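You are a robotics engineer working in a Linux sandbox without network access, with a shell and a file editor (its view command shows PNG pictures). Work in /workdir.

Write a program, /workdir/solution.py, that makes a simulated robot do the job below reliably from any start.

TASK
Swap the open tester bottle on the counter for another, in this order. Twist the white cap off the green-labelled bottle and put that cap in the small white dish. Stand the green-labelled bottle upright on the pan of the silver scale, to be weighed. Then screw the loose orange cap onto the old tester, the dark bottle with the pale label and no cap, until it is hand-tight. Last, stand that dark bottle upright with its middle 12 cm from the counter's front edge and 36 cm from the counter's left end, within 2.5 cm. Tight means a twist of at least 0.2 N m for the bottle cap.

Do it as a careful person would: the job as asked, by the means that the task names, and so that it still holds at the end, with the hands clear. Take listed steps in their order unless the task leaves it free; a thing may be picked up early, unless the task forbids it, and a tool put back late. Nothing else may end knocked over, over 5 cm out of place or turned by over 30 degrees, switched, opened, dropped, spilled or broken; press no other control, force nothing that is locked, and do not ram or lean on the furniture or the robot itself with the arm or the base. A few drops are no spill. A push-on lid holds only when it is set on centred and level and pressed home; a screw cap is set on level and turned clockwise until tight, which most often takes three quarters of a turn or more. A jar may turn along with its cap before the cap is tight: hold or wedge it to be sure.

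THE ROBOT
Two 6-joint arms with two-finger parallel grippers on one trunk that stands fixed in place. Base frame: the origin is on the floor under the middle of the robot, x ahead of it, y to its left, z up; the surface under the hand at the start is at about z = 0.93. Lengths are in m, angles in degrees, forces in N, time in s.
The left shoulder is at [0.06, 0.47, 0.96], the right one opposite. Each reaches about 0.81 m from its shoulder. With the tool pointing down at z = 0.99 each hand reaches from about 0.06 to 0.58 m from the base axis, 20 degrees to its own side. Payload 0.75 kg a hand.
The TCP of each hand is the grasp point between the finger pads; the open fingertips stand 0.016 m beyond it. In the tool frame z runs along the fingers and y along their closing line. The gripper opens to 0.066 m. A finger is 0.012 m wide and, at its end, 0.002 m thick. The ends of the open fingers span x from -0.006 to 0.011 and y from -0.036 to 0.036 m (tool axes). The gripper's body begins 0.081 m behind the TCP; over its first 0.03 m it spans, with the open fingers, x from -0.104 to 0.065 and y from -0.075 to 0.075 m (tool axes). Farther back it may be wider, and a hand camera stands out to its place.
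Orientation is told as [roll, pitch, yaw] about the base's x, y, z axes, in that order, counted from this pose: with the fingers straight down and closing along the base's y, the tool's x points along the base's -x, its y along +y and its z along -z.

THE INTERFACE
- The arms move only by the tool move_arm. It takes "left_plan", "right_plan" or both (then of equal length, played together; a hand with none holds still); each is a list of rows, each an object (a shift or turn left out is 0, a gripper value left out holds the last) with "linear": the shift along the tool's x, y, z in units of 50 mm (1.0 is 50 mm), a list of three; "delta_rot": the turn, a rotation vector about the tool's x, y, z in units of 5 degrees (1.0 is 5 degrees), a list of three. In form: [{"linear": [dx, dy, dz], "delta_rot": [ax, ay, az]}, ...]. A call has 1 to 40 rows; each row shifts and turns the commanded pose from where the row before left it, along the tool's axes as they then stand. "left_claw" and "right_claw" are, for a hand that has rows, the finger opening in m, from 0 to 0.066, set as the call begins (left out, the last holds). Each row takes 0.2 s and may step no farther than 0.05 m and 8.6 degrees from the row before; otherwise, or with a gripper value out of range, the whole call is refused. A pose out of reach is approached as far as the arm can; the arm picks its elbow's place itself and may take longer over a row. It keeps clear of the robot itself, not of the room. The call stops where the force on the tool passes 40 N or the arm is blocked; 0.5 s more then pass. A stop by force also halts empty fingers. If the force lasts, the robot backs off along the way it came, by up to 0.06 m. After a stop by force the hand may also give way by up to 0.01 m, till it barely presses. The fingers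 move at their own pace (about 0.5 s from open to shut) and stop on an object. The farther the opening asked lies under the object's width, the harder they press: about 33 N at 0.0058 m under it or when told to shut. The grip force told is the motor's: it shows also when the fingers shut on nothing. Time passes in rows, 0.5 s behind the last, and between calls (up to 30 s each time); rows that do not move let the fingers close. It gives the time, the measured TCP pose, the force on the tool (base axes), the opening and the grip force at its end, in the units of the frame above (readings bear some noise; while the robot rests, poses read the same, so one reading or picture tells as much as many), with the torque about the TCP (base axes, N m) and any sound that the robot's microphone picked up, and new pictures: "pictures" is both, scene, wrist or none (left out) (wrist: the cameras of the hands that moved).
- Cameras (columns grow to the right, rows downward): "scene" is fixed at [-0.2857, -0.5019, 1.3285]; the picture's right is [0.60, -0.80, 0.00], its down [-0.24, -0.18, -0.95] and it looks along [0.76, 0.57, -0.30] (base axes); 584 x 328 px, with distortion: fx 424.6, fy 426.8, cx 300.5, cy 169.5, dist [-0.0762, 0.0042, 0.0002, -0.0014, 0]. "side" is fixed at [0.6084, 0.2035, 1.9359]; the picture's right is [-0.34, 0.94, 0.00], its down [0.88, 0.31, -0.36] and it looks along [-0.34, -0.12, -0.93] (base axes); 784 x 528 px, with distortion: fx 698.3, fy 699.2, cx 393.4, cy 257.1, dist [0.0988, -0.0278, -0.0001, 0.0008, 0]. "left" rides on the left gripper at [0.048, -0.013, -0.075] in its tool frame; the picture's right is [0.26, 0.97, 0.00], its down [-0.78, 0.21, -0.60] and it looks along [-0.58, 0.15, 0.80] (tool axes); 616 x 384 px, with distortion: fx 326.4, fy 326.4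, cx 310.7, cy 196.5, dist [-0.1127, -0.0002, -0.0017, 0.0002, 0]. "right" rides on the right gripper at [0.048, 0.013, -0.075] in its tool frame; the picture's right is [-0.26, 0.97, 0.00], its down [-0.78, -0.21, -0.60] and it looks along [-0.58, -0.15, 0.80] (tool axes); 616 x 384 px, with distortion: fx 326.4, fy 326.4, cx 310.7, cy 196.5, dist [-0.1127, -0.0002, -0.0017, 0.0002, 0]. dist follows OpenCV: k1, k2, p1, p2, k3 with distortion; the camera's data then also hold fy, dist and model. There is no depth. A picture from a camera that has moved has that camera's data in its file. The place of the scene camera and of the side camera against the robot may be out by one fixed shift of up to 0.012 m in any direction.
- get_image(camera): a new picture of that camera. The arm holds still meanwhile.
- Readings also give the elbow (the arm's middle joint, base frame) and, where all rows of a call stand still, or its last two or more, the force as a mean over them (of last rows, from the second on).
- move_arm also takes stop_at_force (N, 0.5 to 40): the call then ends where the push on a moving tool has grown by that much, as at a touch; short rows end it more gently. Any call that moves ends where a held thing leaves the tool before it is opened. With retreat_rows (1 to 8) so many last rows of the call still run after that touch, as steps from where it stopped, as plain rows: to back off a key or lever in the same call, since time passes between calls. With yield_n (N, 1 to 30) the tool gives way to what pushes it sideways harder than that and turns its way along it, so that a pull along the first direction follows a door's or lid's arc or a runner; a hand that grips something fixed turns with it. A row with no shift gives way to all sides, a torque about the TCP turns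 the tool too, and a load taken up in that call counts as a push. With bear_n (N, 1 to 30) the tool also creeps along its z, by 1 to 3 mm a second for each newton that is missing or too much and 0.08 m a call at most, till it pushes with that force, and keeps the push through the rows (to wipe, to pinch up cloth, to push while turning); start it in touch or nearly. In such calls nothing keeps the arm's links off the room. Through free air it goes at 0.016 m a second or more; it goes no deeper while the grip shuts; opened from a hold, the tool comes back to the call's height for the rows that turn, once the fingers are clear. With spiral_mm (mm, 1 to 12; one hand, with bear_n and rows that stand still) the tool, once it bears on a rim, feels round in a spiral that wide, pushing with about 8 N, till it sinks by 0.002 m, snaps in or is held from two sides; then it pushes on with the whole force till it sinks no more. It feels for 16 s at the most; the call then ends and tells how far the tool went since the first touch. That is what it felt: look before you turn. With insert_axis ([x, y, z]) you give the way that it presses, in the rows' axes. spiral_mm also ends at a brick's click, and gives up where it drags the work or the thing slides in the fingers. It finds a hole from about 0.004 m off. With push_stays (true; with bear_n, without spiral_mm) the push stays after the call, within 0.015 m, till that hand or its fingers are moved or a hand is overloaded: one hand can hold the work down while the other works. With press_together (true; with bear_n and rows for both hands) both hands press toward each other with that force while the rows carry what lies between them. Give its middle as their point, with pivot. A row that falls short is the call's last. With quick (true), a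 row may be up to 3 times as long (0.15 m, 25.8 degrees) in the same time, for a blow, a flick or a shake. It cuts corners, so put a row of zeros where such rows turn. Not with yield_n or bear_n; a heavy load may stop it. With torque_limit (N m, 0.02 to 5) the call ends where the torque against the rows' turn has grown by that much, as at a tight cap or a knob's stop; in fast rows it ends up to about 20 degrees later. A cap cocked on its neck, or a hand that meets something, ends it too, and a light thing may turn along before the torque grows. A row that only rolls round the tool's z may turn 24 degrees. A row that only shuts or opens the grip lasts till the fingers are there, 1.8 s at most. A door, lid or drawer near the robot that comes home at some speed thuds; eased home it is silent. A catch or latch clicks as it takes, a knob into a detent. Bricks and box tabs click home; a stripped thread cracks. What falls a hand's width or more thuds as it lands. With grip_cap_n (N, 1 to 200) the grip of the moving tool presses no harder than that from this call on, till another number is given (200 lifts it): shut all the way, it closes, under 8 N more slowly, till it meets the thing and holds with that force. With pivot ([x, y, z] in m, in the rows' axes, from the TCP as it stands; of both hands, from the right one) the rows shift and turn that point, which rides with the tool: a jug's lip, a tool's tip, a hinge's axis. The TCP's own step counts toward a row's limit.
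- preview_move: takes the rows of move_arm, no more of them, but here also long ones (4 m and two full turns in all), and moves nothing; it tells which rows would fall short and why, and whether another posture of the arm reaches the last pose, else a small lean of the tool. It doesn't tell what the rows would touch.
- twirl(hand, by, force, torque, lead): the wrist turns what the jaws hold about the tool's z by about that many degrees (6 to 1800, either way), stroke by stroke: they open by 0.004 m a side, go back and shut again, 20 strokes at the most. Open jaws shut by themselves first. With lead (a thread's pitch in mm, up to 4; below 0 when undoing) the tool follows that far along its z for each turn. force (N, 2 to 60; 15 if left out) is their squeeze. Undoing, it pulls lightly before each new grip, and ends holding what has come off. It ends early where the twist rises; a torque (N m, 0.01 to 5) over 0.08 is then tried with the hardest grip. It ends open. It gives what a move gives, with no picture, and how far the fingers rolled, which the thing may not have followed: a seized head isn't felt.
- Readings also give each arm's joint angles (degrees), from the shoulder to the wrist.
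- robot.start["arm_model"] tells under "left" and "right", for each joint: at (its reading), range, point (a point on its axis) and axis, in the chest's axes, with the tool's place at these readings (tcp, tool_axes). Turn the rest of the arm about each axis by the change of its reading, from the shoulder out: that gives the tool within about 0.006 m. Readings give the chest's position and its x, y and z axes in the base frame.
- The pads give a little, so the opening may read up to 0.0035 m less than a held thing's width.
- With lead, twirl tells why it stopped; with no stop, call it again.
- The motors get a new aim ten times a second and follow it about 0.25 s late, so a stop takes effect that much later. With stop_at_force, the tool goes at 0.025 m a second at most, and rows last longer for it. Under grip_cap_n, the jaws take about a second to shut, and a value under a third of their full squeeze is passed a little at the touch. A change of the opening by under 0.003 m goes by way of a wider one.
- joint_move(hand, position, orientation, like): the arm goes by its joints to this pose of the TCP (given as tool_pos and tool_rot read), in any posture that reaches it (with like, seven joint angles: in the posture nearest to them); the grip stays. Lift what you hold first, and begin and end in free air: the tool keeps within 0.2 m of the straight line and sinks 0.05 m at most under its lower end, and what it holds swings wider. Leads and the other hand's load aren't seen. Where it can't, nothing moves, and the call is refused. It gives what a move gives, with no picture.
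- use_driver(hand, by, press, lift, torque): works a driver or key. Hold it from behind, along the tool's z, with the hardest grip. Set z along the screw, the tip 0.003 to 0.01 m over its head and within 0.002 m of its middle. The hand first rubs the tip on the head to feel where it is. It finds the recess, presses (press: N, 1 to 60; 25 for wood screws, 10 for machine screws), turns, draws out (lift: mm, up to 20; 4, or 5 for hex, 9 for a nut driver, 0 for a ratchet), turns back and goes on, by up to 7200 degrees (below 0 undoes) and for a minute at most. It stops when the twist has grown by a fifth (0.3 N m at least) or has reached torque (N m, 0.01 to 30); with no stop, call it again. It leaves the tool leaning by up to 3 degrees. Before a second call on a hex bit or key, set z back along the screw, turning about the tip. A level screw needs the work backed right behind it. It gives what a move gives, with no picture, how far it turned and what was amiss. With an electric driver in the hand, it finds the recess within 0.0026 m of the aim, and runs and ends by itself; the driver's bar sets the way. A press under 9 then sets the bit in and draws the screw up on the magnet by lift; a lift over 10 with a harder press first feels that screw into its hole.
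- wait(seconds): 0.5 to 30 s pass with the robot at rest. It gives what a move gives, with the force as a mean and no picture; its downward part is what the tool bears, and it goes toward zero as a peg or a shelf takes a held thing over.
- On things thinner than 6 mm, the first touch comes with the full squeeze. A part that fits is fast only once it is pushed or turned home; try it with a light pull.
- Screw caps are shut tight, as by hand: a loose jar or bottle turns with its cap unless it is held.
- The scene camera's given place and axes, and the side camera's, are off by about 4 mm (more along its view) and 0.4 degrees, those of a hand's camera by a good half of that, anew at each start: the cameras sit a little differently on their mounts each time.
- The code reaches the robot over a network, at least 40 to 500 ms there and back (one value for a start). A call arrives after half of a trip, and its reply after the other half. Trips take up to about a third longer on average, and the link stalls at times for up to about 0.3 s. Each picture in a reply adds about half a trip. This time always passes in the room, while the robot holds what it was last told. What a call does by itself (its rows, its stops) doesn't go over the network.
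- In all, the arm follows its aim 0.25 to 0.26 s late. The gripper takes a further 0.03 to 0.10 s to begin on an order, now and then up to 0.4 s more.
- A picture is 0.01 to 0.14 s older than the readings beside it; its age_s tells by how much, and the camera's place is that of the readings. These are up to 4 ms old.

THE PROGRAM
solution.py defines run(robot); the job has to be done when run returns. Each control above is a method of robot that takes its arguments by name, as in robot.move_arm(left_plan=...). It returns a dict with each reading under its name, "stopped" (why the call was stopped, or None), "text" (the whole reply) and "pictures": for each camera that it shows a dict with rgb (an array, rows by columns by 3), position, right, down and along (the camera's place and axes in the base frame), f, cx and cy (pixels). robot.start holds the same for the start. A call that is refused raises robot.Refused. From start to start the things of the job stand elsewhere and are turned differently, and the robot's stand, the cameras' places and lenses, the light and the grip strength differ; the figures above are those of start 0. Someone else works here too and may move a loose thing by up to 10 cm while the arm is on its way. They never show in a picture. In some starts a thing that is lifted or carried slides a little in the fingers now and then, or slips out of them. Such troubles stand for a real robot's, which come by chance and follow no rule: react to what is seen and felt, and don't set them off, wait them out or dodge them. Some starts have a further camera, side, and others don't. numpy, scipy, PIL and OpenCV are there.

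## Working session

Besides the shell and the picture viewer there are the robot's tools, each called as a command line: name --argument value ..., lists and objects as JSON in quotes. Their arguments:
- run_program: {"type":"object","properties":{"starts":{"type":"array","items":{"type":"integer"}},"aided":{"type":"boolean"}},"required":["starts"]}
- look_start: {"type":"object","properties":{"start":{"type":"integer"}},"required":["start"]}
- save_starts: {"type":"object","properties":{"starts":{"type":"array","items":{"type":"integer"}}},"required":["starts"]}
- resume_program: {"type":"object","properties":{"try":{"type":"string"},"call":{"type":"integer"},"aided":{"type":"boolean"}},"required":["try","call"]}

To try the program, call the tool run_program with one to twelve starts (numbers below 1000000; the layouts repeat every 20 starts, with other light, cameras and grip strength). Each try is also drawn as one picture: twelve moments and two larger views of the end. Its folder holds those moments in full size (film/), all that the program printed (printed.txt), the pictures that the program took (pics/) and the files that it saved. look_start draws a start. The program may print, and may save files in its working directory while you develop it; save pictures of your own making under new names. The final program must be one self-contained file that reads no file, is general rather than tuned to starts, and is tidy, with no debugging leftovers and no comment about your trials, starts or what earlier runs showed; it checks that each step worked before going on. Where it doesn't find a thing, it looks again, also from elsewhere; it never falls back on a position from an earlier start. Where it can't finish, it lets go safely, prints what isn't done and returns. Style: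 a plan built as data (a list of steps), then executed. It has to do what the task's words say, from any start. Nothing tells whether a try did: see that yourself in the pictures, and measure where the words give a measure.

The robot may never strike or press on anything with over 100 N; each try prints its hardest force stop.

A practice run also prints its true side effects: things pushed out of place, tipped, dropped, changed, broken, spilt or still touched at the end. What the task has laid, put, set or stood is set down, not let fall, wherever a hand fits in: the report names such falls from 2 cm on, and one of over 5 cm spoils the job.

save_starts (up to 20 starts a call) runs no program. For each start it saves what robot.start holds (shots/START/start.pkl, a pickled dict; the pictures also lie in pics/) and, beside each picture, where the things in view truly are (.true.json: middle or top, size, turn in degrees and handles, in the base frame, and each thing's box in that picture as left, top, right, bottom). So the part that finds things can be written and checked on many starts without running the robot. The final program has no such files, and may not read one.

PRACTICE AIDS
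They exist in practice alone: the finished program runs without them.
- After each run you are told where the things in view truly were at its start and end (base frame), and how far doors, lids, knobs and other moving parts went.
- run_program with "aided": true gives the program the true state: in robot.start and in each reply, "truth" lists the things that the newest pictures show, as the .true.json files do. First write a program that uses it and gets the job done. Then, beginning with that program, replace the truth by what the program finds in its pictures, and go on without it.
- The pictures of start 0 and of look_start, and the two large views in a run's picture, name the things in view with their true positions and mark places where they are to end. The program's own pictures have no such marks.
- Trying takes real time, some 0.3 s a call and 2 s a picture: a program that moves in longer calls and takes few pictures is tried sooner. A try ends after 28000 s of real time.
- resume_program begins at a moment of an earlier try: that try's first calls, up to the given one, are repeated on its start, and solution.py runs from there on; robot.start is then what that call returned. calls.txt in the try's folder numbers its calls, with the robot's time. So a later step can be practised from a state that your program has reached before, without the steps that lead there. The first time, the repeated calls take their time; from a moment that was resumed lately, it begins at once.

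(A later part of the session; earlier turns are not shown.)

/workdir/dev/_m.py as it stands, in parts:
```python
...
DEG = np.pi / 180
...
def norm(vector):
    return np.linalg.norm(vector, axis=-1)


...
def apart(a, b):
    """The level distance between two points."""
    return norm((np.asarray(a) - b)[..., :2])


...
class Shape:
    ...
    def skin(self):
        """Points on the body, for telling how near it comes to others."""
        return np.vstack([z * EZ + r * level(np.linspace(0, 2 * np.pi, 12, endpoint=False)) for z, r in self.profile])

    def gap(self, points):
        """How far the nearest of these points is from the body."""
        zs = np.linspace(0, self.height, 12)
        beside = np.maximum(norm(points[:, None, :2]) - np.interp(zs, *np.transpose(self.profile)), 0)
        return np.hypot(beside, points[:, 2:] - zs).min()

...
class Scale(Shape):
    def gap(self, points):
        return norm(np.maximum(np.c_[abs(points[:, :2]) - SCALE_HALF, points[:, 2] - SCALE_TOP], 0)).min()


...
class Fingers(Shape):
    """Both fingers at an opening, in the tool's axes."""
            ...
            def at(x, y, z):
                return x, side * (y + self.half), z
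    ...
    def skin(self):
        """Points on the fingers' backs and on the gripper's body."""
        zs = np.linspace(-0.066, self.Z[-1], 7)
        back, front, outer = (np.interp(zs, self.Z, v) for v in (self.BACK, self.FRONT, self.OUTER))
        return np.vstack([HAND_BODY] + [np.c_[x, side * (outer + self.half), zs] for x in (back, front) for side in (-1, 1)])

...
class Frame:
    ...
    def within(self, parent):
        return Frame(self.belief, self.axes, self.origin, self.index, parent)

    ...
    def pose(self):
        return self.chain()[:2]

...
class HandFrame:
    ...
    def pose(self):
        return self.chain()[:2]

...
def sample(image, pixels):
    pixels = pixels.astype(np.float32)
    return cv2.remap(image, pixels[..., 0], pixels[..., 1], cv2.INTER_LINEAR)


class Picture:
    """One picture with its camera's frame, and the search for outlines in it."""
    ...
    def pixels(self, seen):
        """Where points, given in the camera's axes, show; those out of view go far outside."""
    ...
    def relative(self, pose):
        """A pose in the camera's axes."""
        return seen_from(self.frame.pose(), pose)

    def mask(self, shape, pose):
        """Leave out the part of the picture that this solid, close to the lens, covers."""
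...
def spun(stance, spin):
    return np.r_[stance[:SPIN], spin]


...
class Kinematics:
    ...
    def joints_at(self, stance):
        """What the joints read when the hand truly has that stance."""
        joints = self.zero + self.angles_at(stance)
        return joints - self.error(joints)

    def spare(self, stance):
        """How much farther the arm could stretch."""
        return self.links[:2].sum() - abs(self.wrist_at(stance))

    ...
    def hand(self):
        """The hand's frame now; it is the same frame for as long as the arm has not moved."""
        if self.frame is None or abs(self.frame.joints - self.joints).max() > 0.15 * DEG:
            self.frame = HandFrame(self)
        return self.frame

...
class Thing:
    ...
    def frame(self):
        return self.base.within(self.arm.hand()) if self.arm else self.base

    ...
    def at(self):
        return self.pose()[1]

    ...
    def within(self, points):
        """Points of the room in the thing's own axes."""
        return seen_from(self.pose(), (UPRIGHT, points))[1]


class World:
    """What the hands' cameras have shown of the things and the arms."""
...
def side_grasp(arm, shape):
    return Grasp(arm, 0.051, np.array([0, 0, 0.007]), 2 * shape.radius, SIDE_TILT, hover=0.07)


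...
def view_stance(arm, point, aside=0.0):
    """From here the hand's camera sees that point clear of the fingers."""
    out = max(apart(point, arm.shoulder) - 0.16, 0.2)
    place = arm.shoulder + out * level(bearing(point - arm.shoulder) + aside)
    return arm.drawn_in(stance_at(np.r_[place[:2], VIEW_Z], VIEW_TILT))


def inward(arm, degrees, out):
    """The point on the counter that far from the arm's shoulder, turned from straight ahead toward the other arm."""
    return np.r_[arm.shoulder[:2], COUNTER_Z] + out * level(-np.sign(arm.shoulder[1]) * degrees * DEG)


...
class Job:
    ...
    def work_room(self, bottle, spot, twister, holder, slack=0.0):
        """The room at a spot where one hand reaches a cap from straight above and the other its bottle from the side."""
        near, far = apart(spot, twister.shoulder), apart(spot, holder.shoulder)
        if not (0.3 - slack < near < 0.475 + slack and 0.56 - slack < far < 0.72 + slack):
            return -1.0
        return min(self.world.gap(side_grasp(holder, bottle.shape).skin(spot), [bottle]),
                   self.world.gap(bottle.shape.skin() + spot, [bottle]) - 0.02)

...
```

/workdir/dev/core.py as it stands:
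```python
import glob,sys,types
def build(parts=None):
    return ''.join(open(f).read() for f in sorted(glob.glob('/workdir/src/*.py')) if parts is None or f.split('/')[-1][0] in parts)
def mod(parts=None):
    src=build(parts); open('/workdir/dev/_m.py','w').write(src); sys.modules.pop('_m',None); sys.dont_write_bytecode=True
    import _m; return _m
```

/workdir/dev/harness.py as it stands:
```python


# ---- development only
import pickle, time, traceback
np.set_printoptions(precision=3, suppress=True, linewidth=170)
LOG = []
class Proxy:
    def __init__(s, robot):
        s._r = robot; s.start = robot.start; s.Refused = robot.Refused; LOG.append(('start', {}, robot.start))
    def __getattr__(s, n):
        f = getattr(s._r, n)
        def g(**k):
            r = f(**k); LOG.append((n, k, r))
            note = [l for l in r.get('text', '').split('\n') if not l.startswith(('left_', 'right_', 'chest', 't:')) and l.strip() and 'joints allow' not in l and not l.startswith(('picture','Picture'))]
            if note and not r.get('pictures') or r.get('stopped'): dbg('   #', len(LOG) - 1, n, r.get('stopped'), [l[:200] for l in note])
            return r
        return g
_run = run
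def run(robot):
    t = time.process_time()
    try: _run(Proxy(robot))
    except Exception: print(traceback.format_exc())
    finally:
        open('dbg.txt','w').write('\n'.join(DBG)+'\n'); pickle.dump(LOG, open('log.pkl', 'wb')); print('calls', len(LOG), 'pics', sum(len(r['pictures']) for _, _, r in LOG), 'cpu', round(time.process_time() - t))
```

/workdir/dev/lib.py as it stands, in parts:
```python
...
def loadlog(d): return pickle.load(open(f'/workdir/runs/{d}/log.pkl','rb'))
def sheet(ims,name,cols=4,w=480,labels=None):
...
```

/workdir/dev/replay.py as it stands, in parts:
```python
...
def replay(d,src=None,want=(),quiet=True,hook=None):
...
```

View /workdir/v/a.png

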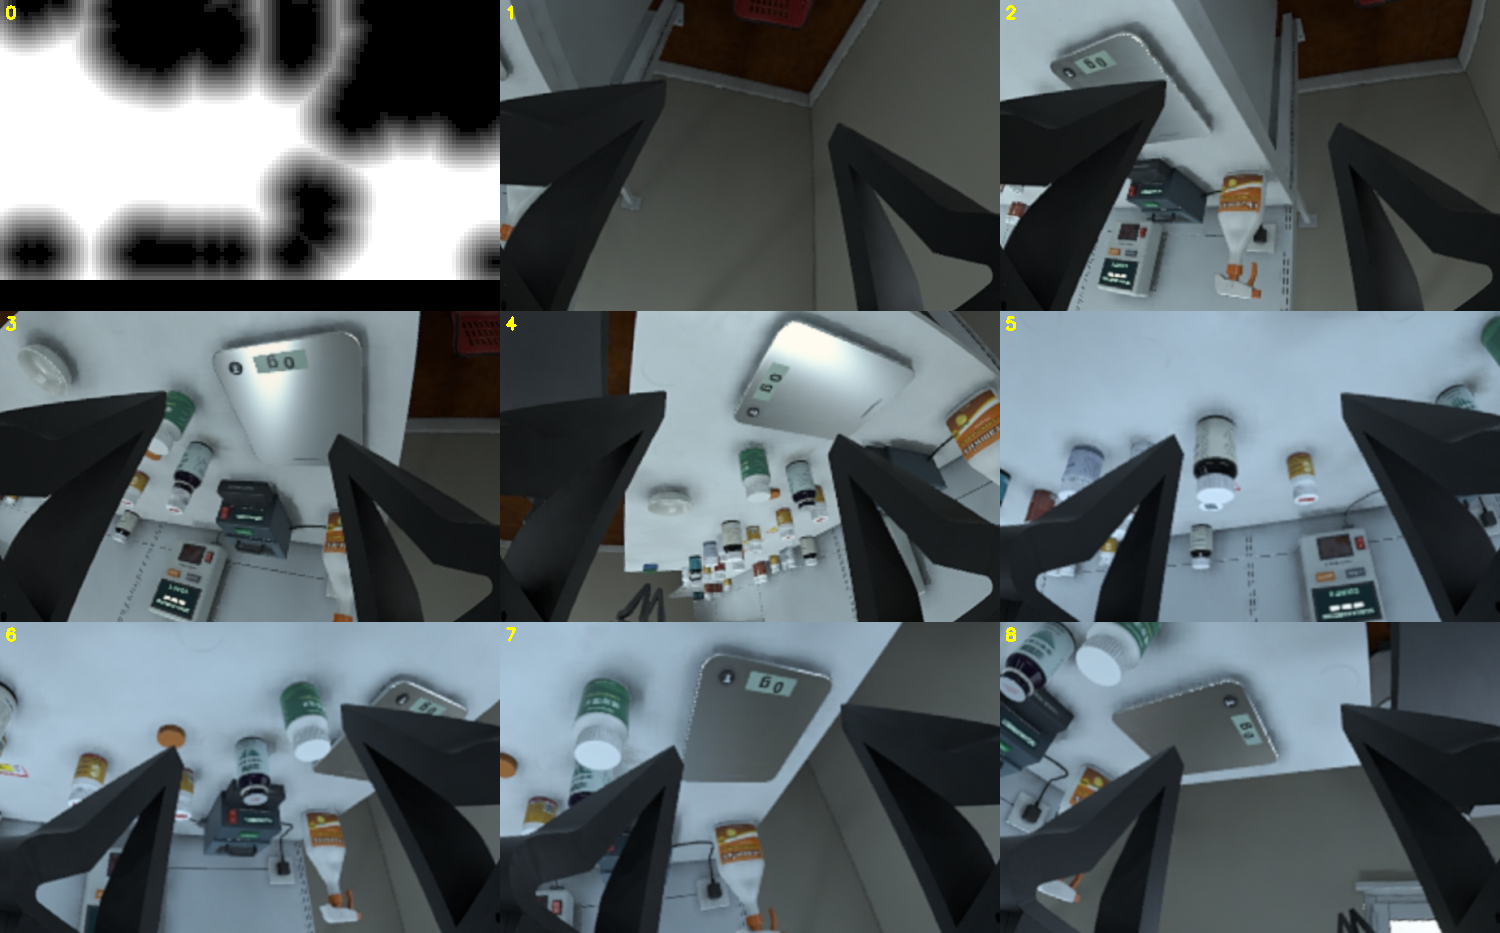

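```bash
cd /workdir && cat > /tmp/t3.py <<'EOF'
import sys;sys.path.insert(0,'/workdir/dev')
import lib,core,numpy as np,cv2
m=core.mod(); DEG=m.DEG
L=lib.loadlog('015_start36')
print([(t['name'],t['centre']) for t in L[24][2].get('truth',[])])
class R: start=L[0][2]
W=m.World(R())
shot=L[0][2]['pictures']
def cover(arm,st):
    arm.joints=arm.joints_at(st); arm.frame=None
    p=m.Picture(shot[arm.name],arm.camera.within(arm.hand())); p.mask(m.Fingers(.066),arm.hand().pose())
    ok=cv2.erode(p.clear,np.ones((7,7),np.uint8))
    px=p.pixels(p.relative((np.eye(3),G))[1])
    eye=p.frame.pose()[1]
    return (m.sample(ok,px)>.9)*np.clip((eye[2]-.93)/m.norm(G-eye)**3/8,0.15,1)
G=np.stack(np.meshgrid(np.arange(.8,.1,-.005),np.arange(.7,-.7,-.005),[.93],indexing='ij'),-1)[:,:,0]
def stance(arm,deg,out,spin,tilt):
    s=m.view_stance(arm,m.inward(arm,deg,out)); s[3]=tilt*DEG; return m.spun(s,-np.sign(arm.shoulder[1])*spin*DEG)
V=eval(sys.argv[1])
ims=[];tot=0
for v in V:
    c=np.dstack([cover(a,stance(a,*v)) for a in W.arms]+[G[...,0]*0]); tot=np.maximum(tot,c)
    for a in W.arms[:1]:
        s=stance(a,*v); print(v,s.round(2),np.degrees(a.joints_at(s)).round(),round(a.spare(s),3))
    ims.append(c)
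print(np.degrees(W.arms[0].limits).round())
ims.append(tot)
out=[]
for c in ims:
    c=(c*255).astype(np.uint8); 
    for x in .23,.28,.45: c[int((.8-x)/.005),:,2]=255
    c[:,140,2]=255
    out.append(c)
lib.sheet(out,'a',3,500)
EOF
python3 /tmp/t3.py "[(3,.42,0,24),(35,.48,0,24),(58,.62,25,24),(55,.55,-30,24),(50,.42,0,0),(45,.40,-20,0),(20,.38,-30,0),(60,.5,10,0)]"
```

```text
Traceback (most recent call last):
  File "/tmp/t3.py", line 5, in <module>
    print([(t['name'],t['centre']) for t in L[24][2].get('truth',[])])
                      ~^^^^^^^^^^
KeyError: 'centre'
```

View /workdir/v/a.png

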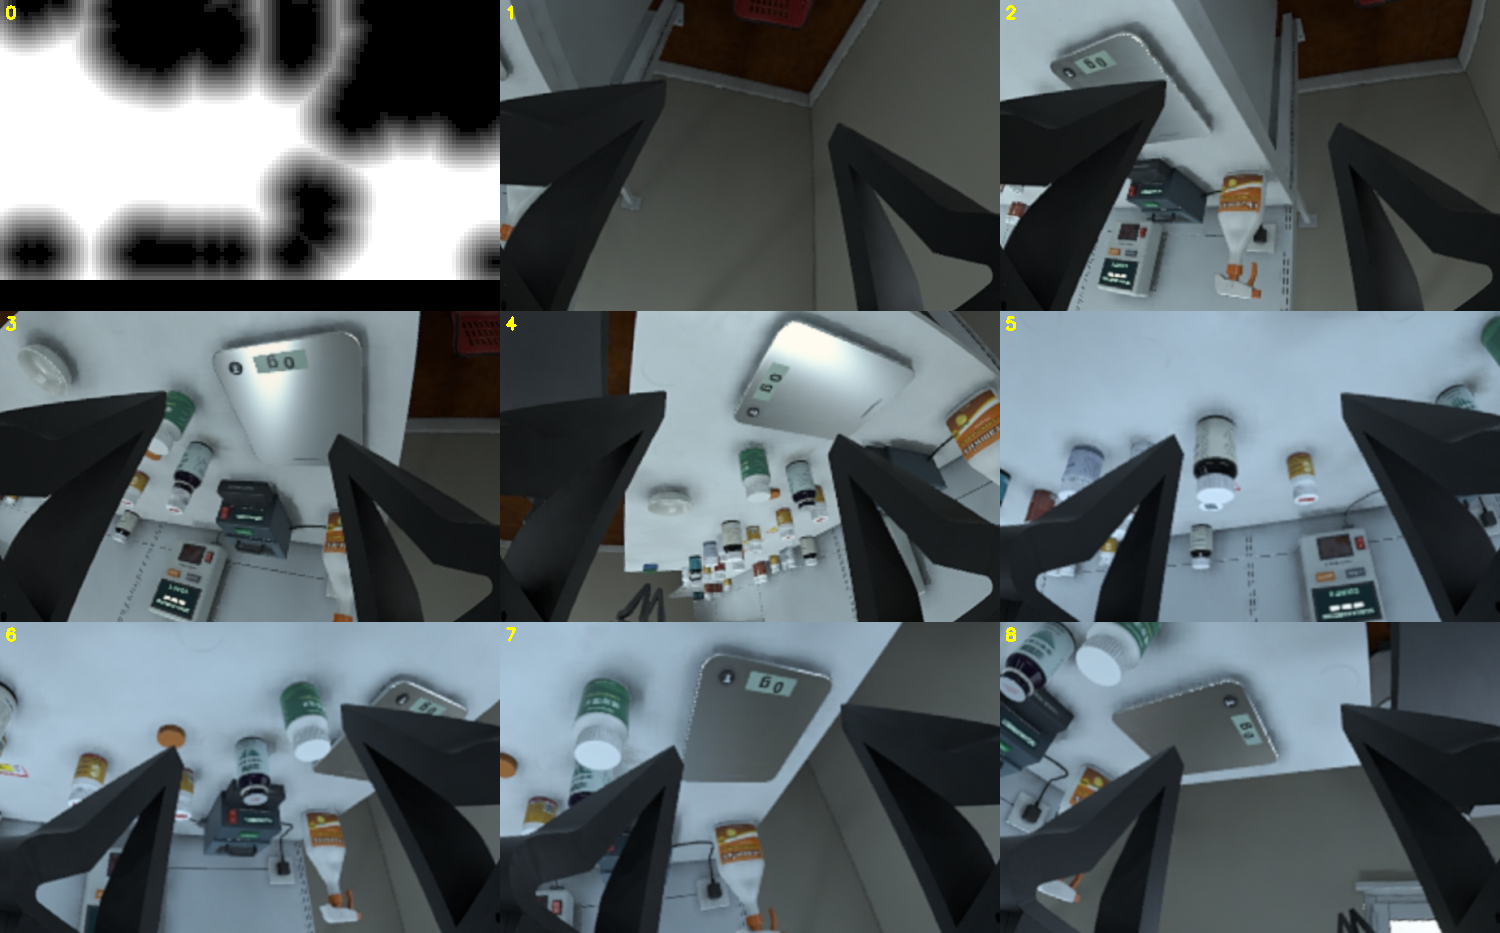

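```bash
cd /workdir && sed -i "s/t\['centre'\]) for t in L\[24\]/t.get('centre',t.get('top'))) for t in L[24]/" /tmp/t3.py && python3 /tmp/t3.py "[(3,.42,0,24),(35,.48,0,24),(58,.62,25,24),(55,.55,-30,24),(50,.42,0,0),(45,.40,-20,0),(20,.38,-30,0),(60,.5,10,0)]"
```

```text
[('spirulina bottle', [0.45, -0.16, 0.974]), ('bottle cap', [0.45, -0.16, 1.013]), ('sample dish', [0.329, -0.362, 0.947]), ('scale pan', [0.498, 0.02, 0.948]), ('lutein bottle', [0.567, -0.185, 0.979]), ('stocking counter', [0.61, -0.602, 0.93]), ('bottle cap', [0.545, -0.55, 1.036]), ('bottle cap', [0.57, -0.31, 0.936]), ('collagen bottle', [0.545, -0.55, 0.987]), ('scale tare button', [0.394, -0.035, 0.949]), ('bottle cap', [0.67, -0.43, 1.008]), ('bottle cap', [0.675, -0.28, 1.008]), ('sample bottle', [0.67, -0.43, 0.971]), ('sample bottle', [0.675, -0.28, 0.971]), ('scale', [0.48, 0.02, 0.939]), ('calcium bottle', [0.56, -0.68, 0.976])]
(3, 0.42, 0, 24) [ 0.32  0.46  1.15  0.42 -0.  ] [  3. -32. 105.   0.  83.  -0.] 0.193
(35, 0.48, 0, 24) [ 0.32  0.29  1.15  0.42 -0.  ] [ 35. -21.  97.   0.  80.  -0.] 0.163
(58, 0.62, 25, 24) [ 0.3   0.08  1.15  0.42 -0.44] [58.  6. 69.  0. 82. 25.] 0.074
(55, 0.55, -30, 24) [0.28 0.15 1.15 0.42 0.52] [ 55.  -8.  85.   0.  79. -30.] 0.122
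(50, 0.42, 0, 0) [ 0.23  0.27  1.15  0.   -0.  ] [ 50. -16.  90.   0. 107.  -0.] 0.137
(45, 0.4, -20, 0) [0.23 0.3  1.15 0.   0.35] [ 45. -20.  93.   0. 107. -20.] 0.148
(20, 0.38, -30, 0) [0.27 0.39 1.15 0.   0.52] [ 20. -24.  96.   0. 108. -30.] 0.158
(60, 0.5, 10, 0) [ 0.23  0.18  1.15  0.   -0.17] [ 60.  -1.  74.   0. 107.  10.] 0.089
[[-175.  175.]
 [-104.   70.]
 [   2.  178.]
 [-175.  175.]
 [-105.  126.]
 [-175.  175.]]
```

View /workdir/v/a.png

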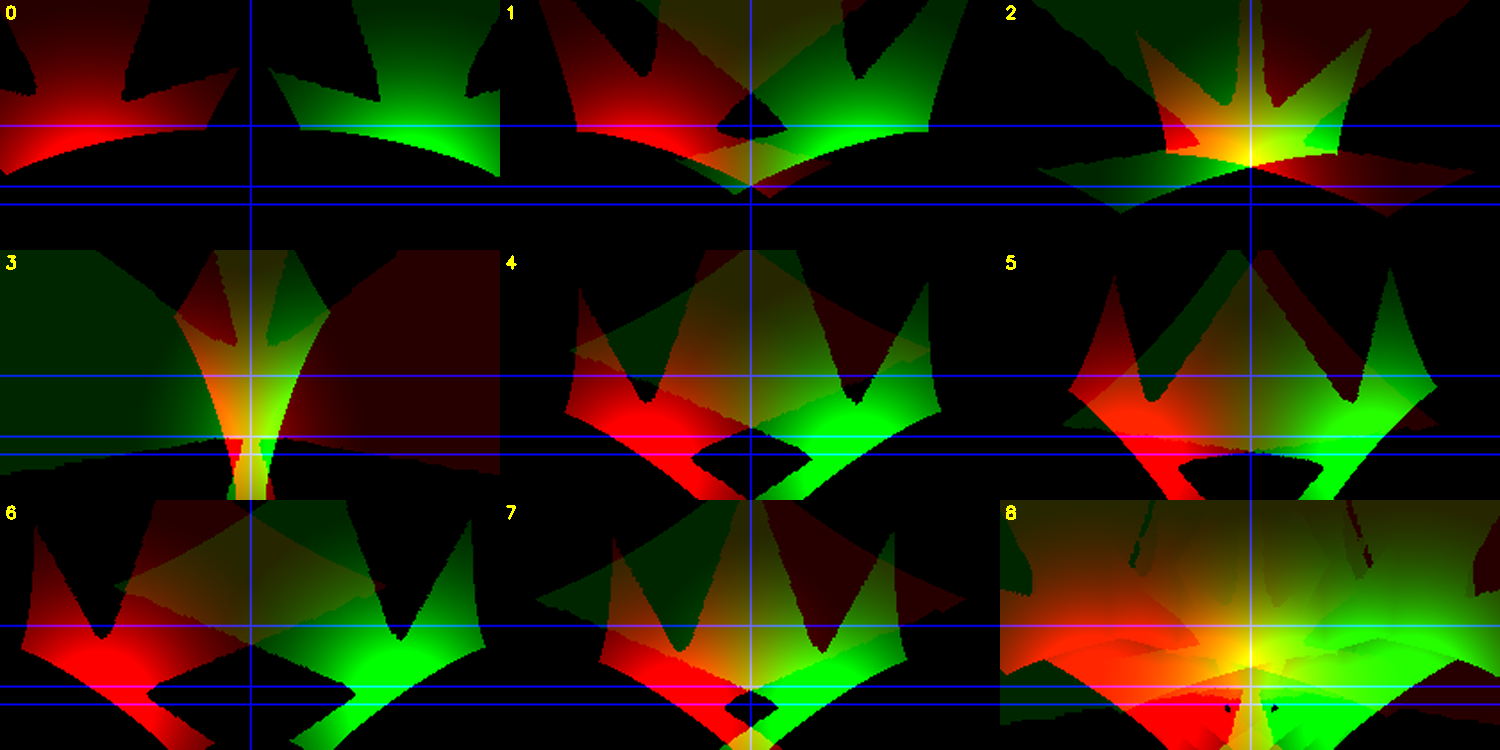

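```bash
cd /workdir && grep -v '^  tw' runs/015_start34/dbg.txt | cut -c1-170 | sed -n '38,100p'; cat dev/faults.py dev/mkf.py dev/sub.py
```

```text
  look 159 l dar* -4,1,0
  look 161 l dar* -4,1,0
STEP 165 set the orange cap on the dark bottle right
  look 166 r dar^ -4,2,-1 | ora* -6,0,0
  look 168 r dar^ -4,2,-1 | ora* -5,0,0
  course 171 orang r tilt 0 [39, 39, 39, 39, 19, 24, 89, 109, 121, 121]
  DROP 175 orange cap
   # 175 move_arm None ['heard: thud']
TROUBLE 178 the orange cap slipped out of the fingers
STEP 179 see where a thing has got to right
  look 186 r gre* 0,3,0 | whi* -5,0,0 | dis* -5,0,0 | dar* -3,2,0 | ora* -4,0,0
STEP 187 bring the dark bottle between the hands right
  look 189 l whi* -5,-1,0 | dis* -5,-1,0 | dar* -3,1,0 | ora* -4,0,0
  look 191 l whi* -5,-1,0 | dis* -5,0,0 | dar* -3,1,0
  course 194 dark  l tilt 30 [25, 25, 20, 20, 20, 20, 20, 20, 20, 20, 20]
  look 200 l dis* -5,0,0 | dar*^ -4,1,2
  look 207 l whi* -5,0,0 | dis* -5,0,0 | dar* -2,1,0 | ora* -4,0,0
STEP 208 bring the orange cap within reach left
  look 209 l whi* -5,0,0 | dis* -5,1,0 | ora* -4,1,0
  look 211 l whi* -5,1,0 | dis* -5,1,0 | ora* -5,2,0
  course 216 orang l tilt 35 [19, 19, 19, 19, 34, 34, 54, 69, 69, 69, 44, 39, 39, 34]
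  look 223 l gre* -2,2,0 | ora*^ -4,5,-1 t1
  look 231 l gre* -2,2,0 | ora* -4,4,0
STEP 232 bring the orange cap within reach left
  look 233 l gre* -2,2,0 | ora* -3,3,0
  look 235 l gre* -2,1,0 | ora* -3,3,0
  course 240 orang l tilt 5 [37, 37]
  look 241 l gre* -2,1,0 | ora*^ -3,2,-1
  look 249 l gre* -3,1,0 | ora* -3,3,0
STEP 250 bring the orange cap within reach left
  look 251 l gre* -3,1,0
  look 253 l gre* -3,1,1 | ora* -2,3,0
  course 258 orang l tilt 5 [37, 37]
  look 259 l gre* -3,1,1 | ora*^ -2,3,-1 t1
  look 267 l gre* -3,1,1 | ora* -2,2,0
STEP 268 bring the orange cap within reach left
  look 269 l gre* -3,1,1 | ora* -2,2,0
  look 272 l gre* -3,1,1 | ora* -2,2,0
  course 277 orang l tilt 5 [37, 37]
  look 278 l gre* -3,1,1 | ora*^ -3,2,-1
  look 286 l gre* -3,2,1 | ora* -3,2,0


# ---- development only: drops a carried thing once, to try the recovery
FAULTS={}
_go=go; CARRY=[]; _carry=carry
def carry(W,arm,*a,**k):
    CARRY.append(0); CARRY_ON.append(1)
    try: return _carry(W,arm,*a,**k)
    finally: CARRY_ON.clear()
CARRY_ON=[]
def go(arm,*S,**k):
    if CARRY_ON:
        CARRY[-1]+=1
        if (len(CARRY),CARRY[-1]) in FAULTS.get('now',[]):
            arm.follow(*S,**k); dbg('  DROP',len(LOG),arm.load.name); arm.set_claw(.066)
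            if arm.load.shape.tall and arm.load.at[2]<COUNTER_Z+.3: arm.load.lost_by_fault=True
            arm.set_claw(0); return check(arm)
    _go(arm,*S,**k)
_survey=Job.survey
def survey(J):
    _survey(J)
    d=next(t['centre'] for n,k,r in LOG for t in r.get('truth',[]) if t['name']=='sample dish')
    FAULTS['now']=next((v for k,v in PLAN.items() if abs(k[0]-d[0])+abs(k[1]-d[1])<.0025),[]); dbg('faults',FAULTS['now'])
Job.survey=survey
"""mkf.py start:carry,leg[;carry,leg] ... builds the dev program with injected drops"""
import sys;sys.path.insert(0,'/workdir/dev')
import core,lib,glob
plan={}
for a in sys.argv[1:]:
    s,f=a.split(':'); n=int(s)%20
    d=next(t['centre'] for i in(n,n+20) for c in('side','scene','left','right') if glob.glob(f'/workdir/shots/{i}/pics/000_{c}.true.json') for t in lib.truth(i,c) if t['name']=='sample dish')
    plan[tuple(d[:2])]=[tuple(map(int,x.split(','))) for x in f.split(';')]
src=core.build()+open('/workdir/dev/hooks.py').read()+open('/workdir/dev/faults.py').read()+f'PLAN={plan}\n'+open('/workdir/dev/harness.py').read()
open('/workdir/solution.py','w').write(src); compile(src,'s','exec'); print(plan)
def sub(f,a,b):
    f='/workdir/src/'+f if '/' not in f else f
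    s=open(f).read(); assert s.count(a)==1,(f,a,s.count(a)); open(f,'w').write(s.replace(a,b))
```

```bash
cd /workdir && cat > /tmp/t4.py <<'EOF'
import sys;sys.path.insert(0,'/workdir/dev')
import replay,lib,core,numpy as np,cv2
def hook(m,W,i):
    import gc
    J=[o for o in gc.get_objects() if isinstance(o,m.Job)][0]
    e=sys.stderr.write
    for t in W.things: e(f'{t.name} {t.at.round(3)}\n')
    b=W.dark; sk=m.side_grasp(J.holder,b.shape).skin(b.at)
    e(str([(t.name,round(t.shape.gap(t.within(sk)),3),round(t.shape.gap(t.within(b.shape.skin()+b.at)),3)) for t in W.things])+'\n')
    e(f'{J.work_room(b,b.at,J.twister,J.holder,.012)} {m.apart(b.at,J.twister.shoulder)} {m.apart(b.at,J.holder.shoulder)}\n')
    room=W.counter.shape.room; im=np.dstack([np.clip(room*3000,0,255).astype(np.uint8)]*3)
    IM.append(cv2.resize(im,None,fx=6,fy=6,interpolation=0)[::-1])
IM=[]
ims,l=replay.replay('015_start34',None,[186],hook=hook)
lib.sheet(IM+ims,'a',2,700)
EOF
python3 /tmp/t4.py
```

```text
186 gre q0.73 n46/50 dar q0.63 n85/115 whi q0.90 n36/36 ora q0.81 n39/40 dis q0.85 n50/50 sca q0.71 n52/62 cou q0.76 n16/17
green-labelled bottle [0.498 0.073 0.948]
dark bottle [ 0.289 -0.123  0.93 ]
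white cap [ 0.42  -0.284  0.937]
orange cap [ 0.332 -0.146  0.93 ]
dish [ 0.419 -0.284  0.93 ]
scale [0.477 0.071 0.93 ]
counter [0.227 0.213 0.93 ]
[('green-labelled bottle', np.float64(0.164), np.float64(0.236)), ('dark bottle', np.float64(0.011), np.float64(0.0)), ('white cap', np.float64(0.173), np.float64(0.163)), ('orange cap', np.float64(0.03), np.float64(0.003)), ('dish', np.float64(0.142), np.float64(0.136)), ('scale', np.float64(0.049), np.float64(0.109)), ('counter', np.float64(0.304), np.float64(0.32))]
-0.017089451262665808 0.4157652628665541 0.6357694389525332
```

View /workdir/v/a.png

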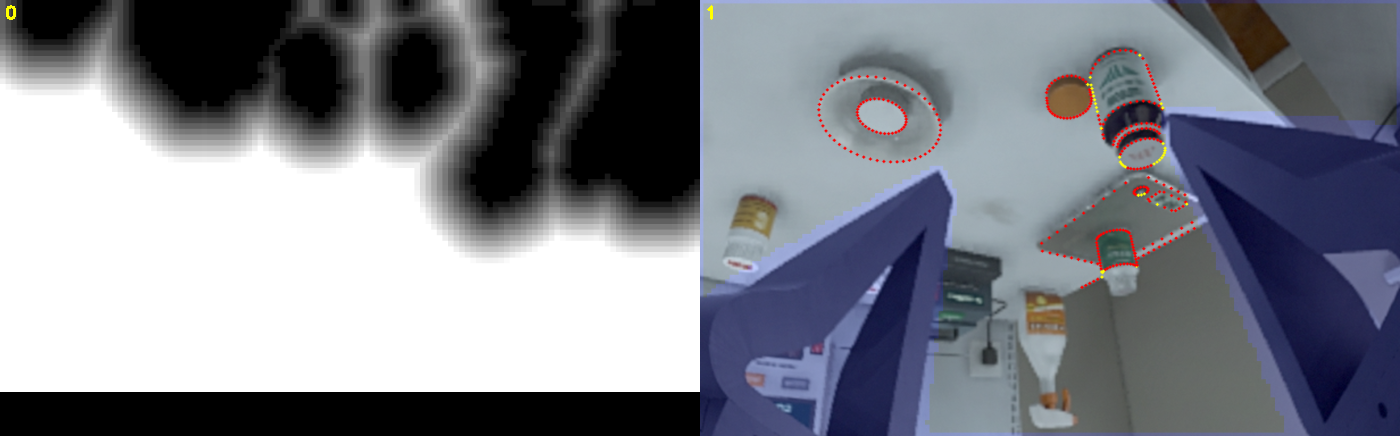

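```bash
cd /workdir && for d in runs/01[345]_*; do echo $(basename $d) $(grep -E "STEP.*(hold the)" $d/dbg.txt | awk '{print $NF}' | tr '\n' ' ') $(grep -E "SLID|TROUBLE" $d/dbg.txt | cut -c1-70 | head -4| tr '\n' ';'); done; cat dev/slide.py; python3 dev/slide.py '01[234]_*' | cut -c1-200 | head -50
```

```text
013_start13 right right
013_start14 right right
013_start15 right right
013_start16 right right
013_start17 right right
013_start18 right right
013_start19 right right
013_start20 right right
013_start21 right right
013_start5 right right TROUBLE 104 the dark bottle is not where it was;
014_start12 right right SLID dark bottle [-3. -4. -3.] 6; SLID orange cap [-1. 1. 1.] 5;
014_start2 right right
014_start22 right right
014_start23 right right SLID orange cap [-1. 1. 2.] 5;
014_start24 right right TROUBLE 37 the green-labelled bottle slipped out of the fingers; SLID dark bottle [ 2. 1. -23.] 0;
014_start25 right right SLID green-labelled bottle [ 0. -0. 1.] 0; SLID orange cap [-1. 1. 0.] 5;
014_start26 right right SLID dark bottle [ 2. 3. -12.] 0; SLID orange cap [-1. 1. 2.] 5;
014_start27 right left TROUBLE 111 the dark bottle is not where it was;
015_start28 right right TROUBLE 93 the white cap slipped out of the fingers; SLID dark bottle [ -2. -4. -19.] 1;
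015_start29 right right TROUBLE 99 the white cap slipped out of the fingers; SLID white cap [ 4. 5. -9.] 0;
015_start30 right TROUBLE 109 the green-labelled bottle slipped out of the fingers;TROUBLE 145 the green-labelled bottle is not to be seen;TROUBLE 177 the green-labelled bottle is not to be seen;TROUBLE 209 the green-labelled bottle is not to be seen;
015_start31 right right TROUBLE 112 the green-labelled bottle slipped out of the fingers;
015_start33 right right right TROUBLE 178 the orange cap slipped out of the fingers;
015_start34 right right TROUBLE 178 the orange cap slipped out of the fingers;
015_start35 right right TROUBLE 156 the orange cap slipped out of the fingers;
015_start36 TROUBLE 24 there is no free spot that both hands reach;TROUBLE 24 there is no free spot that both hands reach;TROUBLE 24 there is no free spot that both hands reach;TROUBLE 24 there is no free spot that both hands reach;
"""slide.py GLOB: changes of held things within the hand, mover events, grip strength"""
import sys;sys.path.insert(0,'/workdir/dev')
import lib,numpy as np,glob,os
from scipy.spatial.transform import Rotation as R
def key(t):
    if t['name'] in('spirulina bottle','lutein bottle','sample dish','scale'): return t['name'][:3]
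    if t['name']=='bottle cap' and .04<t['size'][0]<.0415 and round(t['size'][2]*1e3) in(12,13,18): return 'cap%d'%round(t['size'][2]*1e3)
for d in sorted(glob.glob('/workdir/runs/'+sys.argv[1])):
    if not os.path.exists(d+'/log.pkl'): continue
    L=lib.loadlog(os.path.basename(d)); last={}; ev=[]; g=[]
    for i,(n,k,r) in enumerate(L):
        for t in r.get('truth',[]):
            kk=key(t)
            if not kk: continue
            c=np.array(t['centre']); held=None
            for a in('left','right'):
                p=np.array(r[a+'_tool_pos']); A=R.from_euler('xyz',r[a+'_tool_rot'],degrees=True).as_matrix()@np.diag([-1,1,-1.])
                w=r[a+'_gripper_width']
                if r[a+'_gripper_force']>10 and np.linalg.norm(c-p)<.03 and abs(w-t['size'][0])<.005: held=(a,(c-p)@A); g.append(r[a+'_gripper_force'])
            near=min(np.linalg.norm(c-r[a+'_tool_pos']) for a in('left','right'))
            if kk in last:
                c0,h0,n0,t0=last[kk]
                if h0 and held and h0[0]==held[0]:
                    dd=held[1]-h0[1]
                    if np.linalg.norm(dd)>.0065 or abs(t['tilt']-t0)>4: ev.append(f"{i}:{kk} slid {np.round(dd*1e3).astype(int)} t{t0}>{t['tilt']}")
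                elif not h0 and not held and np.linalg.norm(c-c0)>.012 and kk!='cap18' and (kk[:3]!='cap' or c[2]<.96): ev.append(f"{i}:{kk} moved {np.round((c-c0)*1e3).astype(int)}")
            last[kk]=(c,held,near,t['tilt'])
        if r.get('stopped'): ev.append(f"{i}:STOP {r['stopped'][:70]}")
    print(os.path.basename(d),'grip %.0f'%np.median(g) if g else '',*ev,sep=' | ')
012_start10 | grip 33 | 59:cap18 slid [-7  2  1] t0>1 | 64:cap18 slid [-7  1  0] t1>1 | 68:cap18 slid [-7  1  0] t1>1 | 72:cap18 slid [-7  1  0] t1>1 | 76:cap18 slid [-7  2  1] t0>0 | 80:cap18 slid [-
012_start11 | grip 31 | 59:cap18 slid [-2 -7  0] t0>0 | 64:cap18 slid [-2 -6  0] t0>0 | 68:cap18 slid [-1 -8  0] t0>0 | 79:cap18 slid [-3 -6  1] t0>0
012_start12 | grip 33 | 61:cap18 slid [0 7 0] t0>0 | 73:cap18 slid [1 7 1] t0>0 | 77:cap18 slid [0 7 1] t0>1 | 91:STOP stopped in row 16 (left hand): the held thing left the tool; the comma | 102:spi 
012_start2 | grip 32 | 57:cap18 slid [ 3 -9  0] t0>1 | 64:cap18 slid [ 3 -9  0] t1>0 | 68:cap18 slid [ 4 -9  0] t0>0 | 73:cap18 slid [  2 -10   0] t0>1 | 77:cap18 slid [ 3 -9  1] t0>0 | 84:cap18 slid 
012_start3 | grip 33
012_start4 | grip 33 | 58:cap18 slid [ 3 -7  0] t0>1 | 63:cap18 slid [ 2 -7  0] t0>1 | 67:cap18 slid [ 3 -7 -1] t0>0 | 71:cap18 slid [ 2 -7  0] t0>0 | 75:cap18 slid [ 3 -7  1] t0>0 | 79:cap18 slid [ 3
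012_start5 | grip 33 | 90:sam moved [ 0  1 67] | 92:sam moved [-92 -93 129] | 98:sam moved [-40  11   1] | 100:sam moved [-46  57   0] | 102:sam moved [  74 -122   -1] | 104:sam moved [15 53 -1] | 112
012_start6 | grip 33
012_start8 | grip 33 | 145:lut moved [-14 -56   0]
012_start9 | grip 33 | 65:cap18 slid [ 0 -7  0] t0>0 | 74:cap18 slid [ 0 -7  0] t0>1 | 78:cap18 slid [ 1 -7  0] t1>2
013_start13 | grip 31 | 110:lut slid [ 1 -3  7] t0>2
013_start14 | grip 33
013_start15 | grip 33 | 69:cap18 slid [-4  6  0] t0>0 | 78:cap18 slid [-3  6  1] t0>0 | 82:cap18 slid [-4  6  1] t0>1
013_start16 | grip 33 | 59:cap18 slid [-2 -8  0] t0>0 | 63:cap18 slid [-2 -8  0] t0>0 | 67:cap18 slid [-2 -8  0] t0>0 | 74:cap18 slid [-2 -7  0] t0>0 | 78:cap18 slid [-2 -8  0] t0>1 | 82:cap18 slid [-
013_start17 | grip 32 | 59:cap18 slid [-7  1  0] t0>0 | 63:cap18 slid [-7  1  0] t0>0 | 67:cap18 slid [-6  2  0] t0>0 | 71:cap18 slid [-7  2  0] t0>0 | 75:cap18 slid [-7  2  1] t0>0 | 79:cap18 slid [-
013_start18 | grip 33
013_start19 | grip 31 | 60:cap18 slid [5 4 0] t0>0 | 73:cap18 slid [5 5 0] t0>1 | 81:cap18 slid [ 5  5 -1] t0>1
013_start20 | grip 33
013_start21 | grip 26 | 57:cap18 slid [-5 10  1] t0>0 | 63:cap18 slid [-5  9  0] t0>1 | 67:cap18 slid [-4  9 -1] t0>0 | 74:cap18 slid [-5  8  1] t0>0 | 78:cap18 slid [-5 10  0] t0>0 | 83:cap18 slid [-
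013_start5 | grip 33 | 102:lut moved [-19  52   0]
014_start12 | grip 33 | 71:cap18 slid [1 7 0] t0>0 | 75:cap18 slid [0 8 0] t0>0 | 79:cap18 slid [0 7 1] t0>0 | 83:cap18 slid [ 0  7 -1] t0>1 | 112:lut slid [1 2 2] t0>5
014_start2 | grip 32 | 62:cap18 slid [ 2 -8  0] t0>0 | 66:cap18 slid [ 4 -9  0] t0>0 | 70:cap18 slid [ 3 -9  0] t0>0 | 75:cap18 slid [ 2 -9  0] t0>0 | 79:cap18 slid [  3 -10   0] t0>1 | 83:cap18 slid 
014_start22 | grip 33 | 62:cap18 slid [ 3 -9  0] t0>1 | 66:cap18 slid [ 3 -9  0] t1>0 | 72:cap18 slid [ 3 -9  0] t0>0 | 76:cap18 slid [ 3 -9  0] t0>0 | 80:cap18 slid [ 3 -9  0] t0>0 | 84:cap18 slid [ 
014_start23 | grip 32
014_start24 | grip 27 | 65:cap18 slid [ 2 -7  0] t0>0 | 72:cap18 slid [ 3 -6  0] t0>0 | 76:cap18 slid [ 3 -7  0] t0>0 | 80:cap18 slid [ 3 -7  0] t0>0 | 84:cap18 slid [ 2 -7  0] t0>1 | 88:cap18 slid [ 
014_start25 | grip 33
014_start26 | grip 32 | 89:cap18 slid [-2  0  0] t2>9 | 118:lut slid [ 4  2 12] t0>0
014_start27 | grip 33 | 88:cap18 slid [-1  2  0] t1>19 | 109:lut moved [-26  -9   0] | 110:lut moved [-53 -17   0] | 168:cap13 slid [-8 -6  0] t0>1
```

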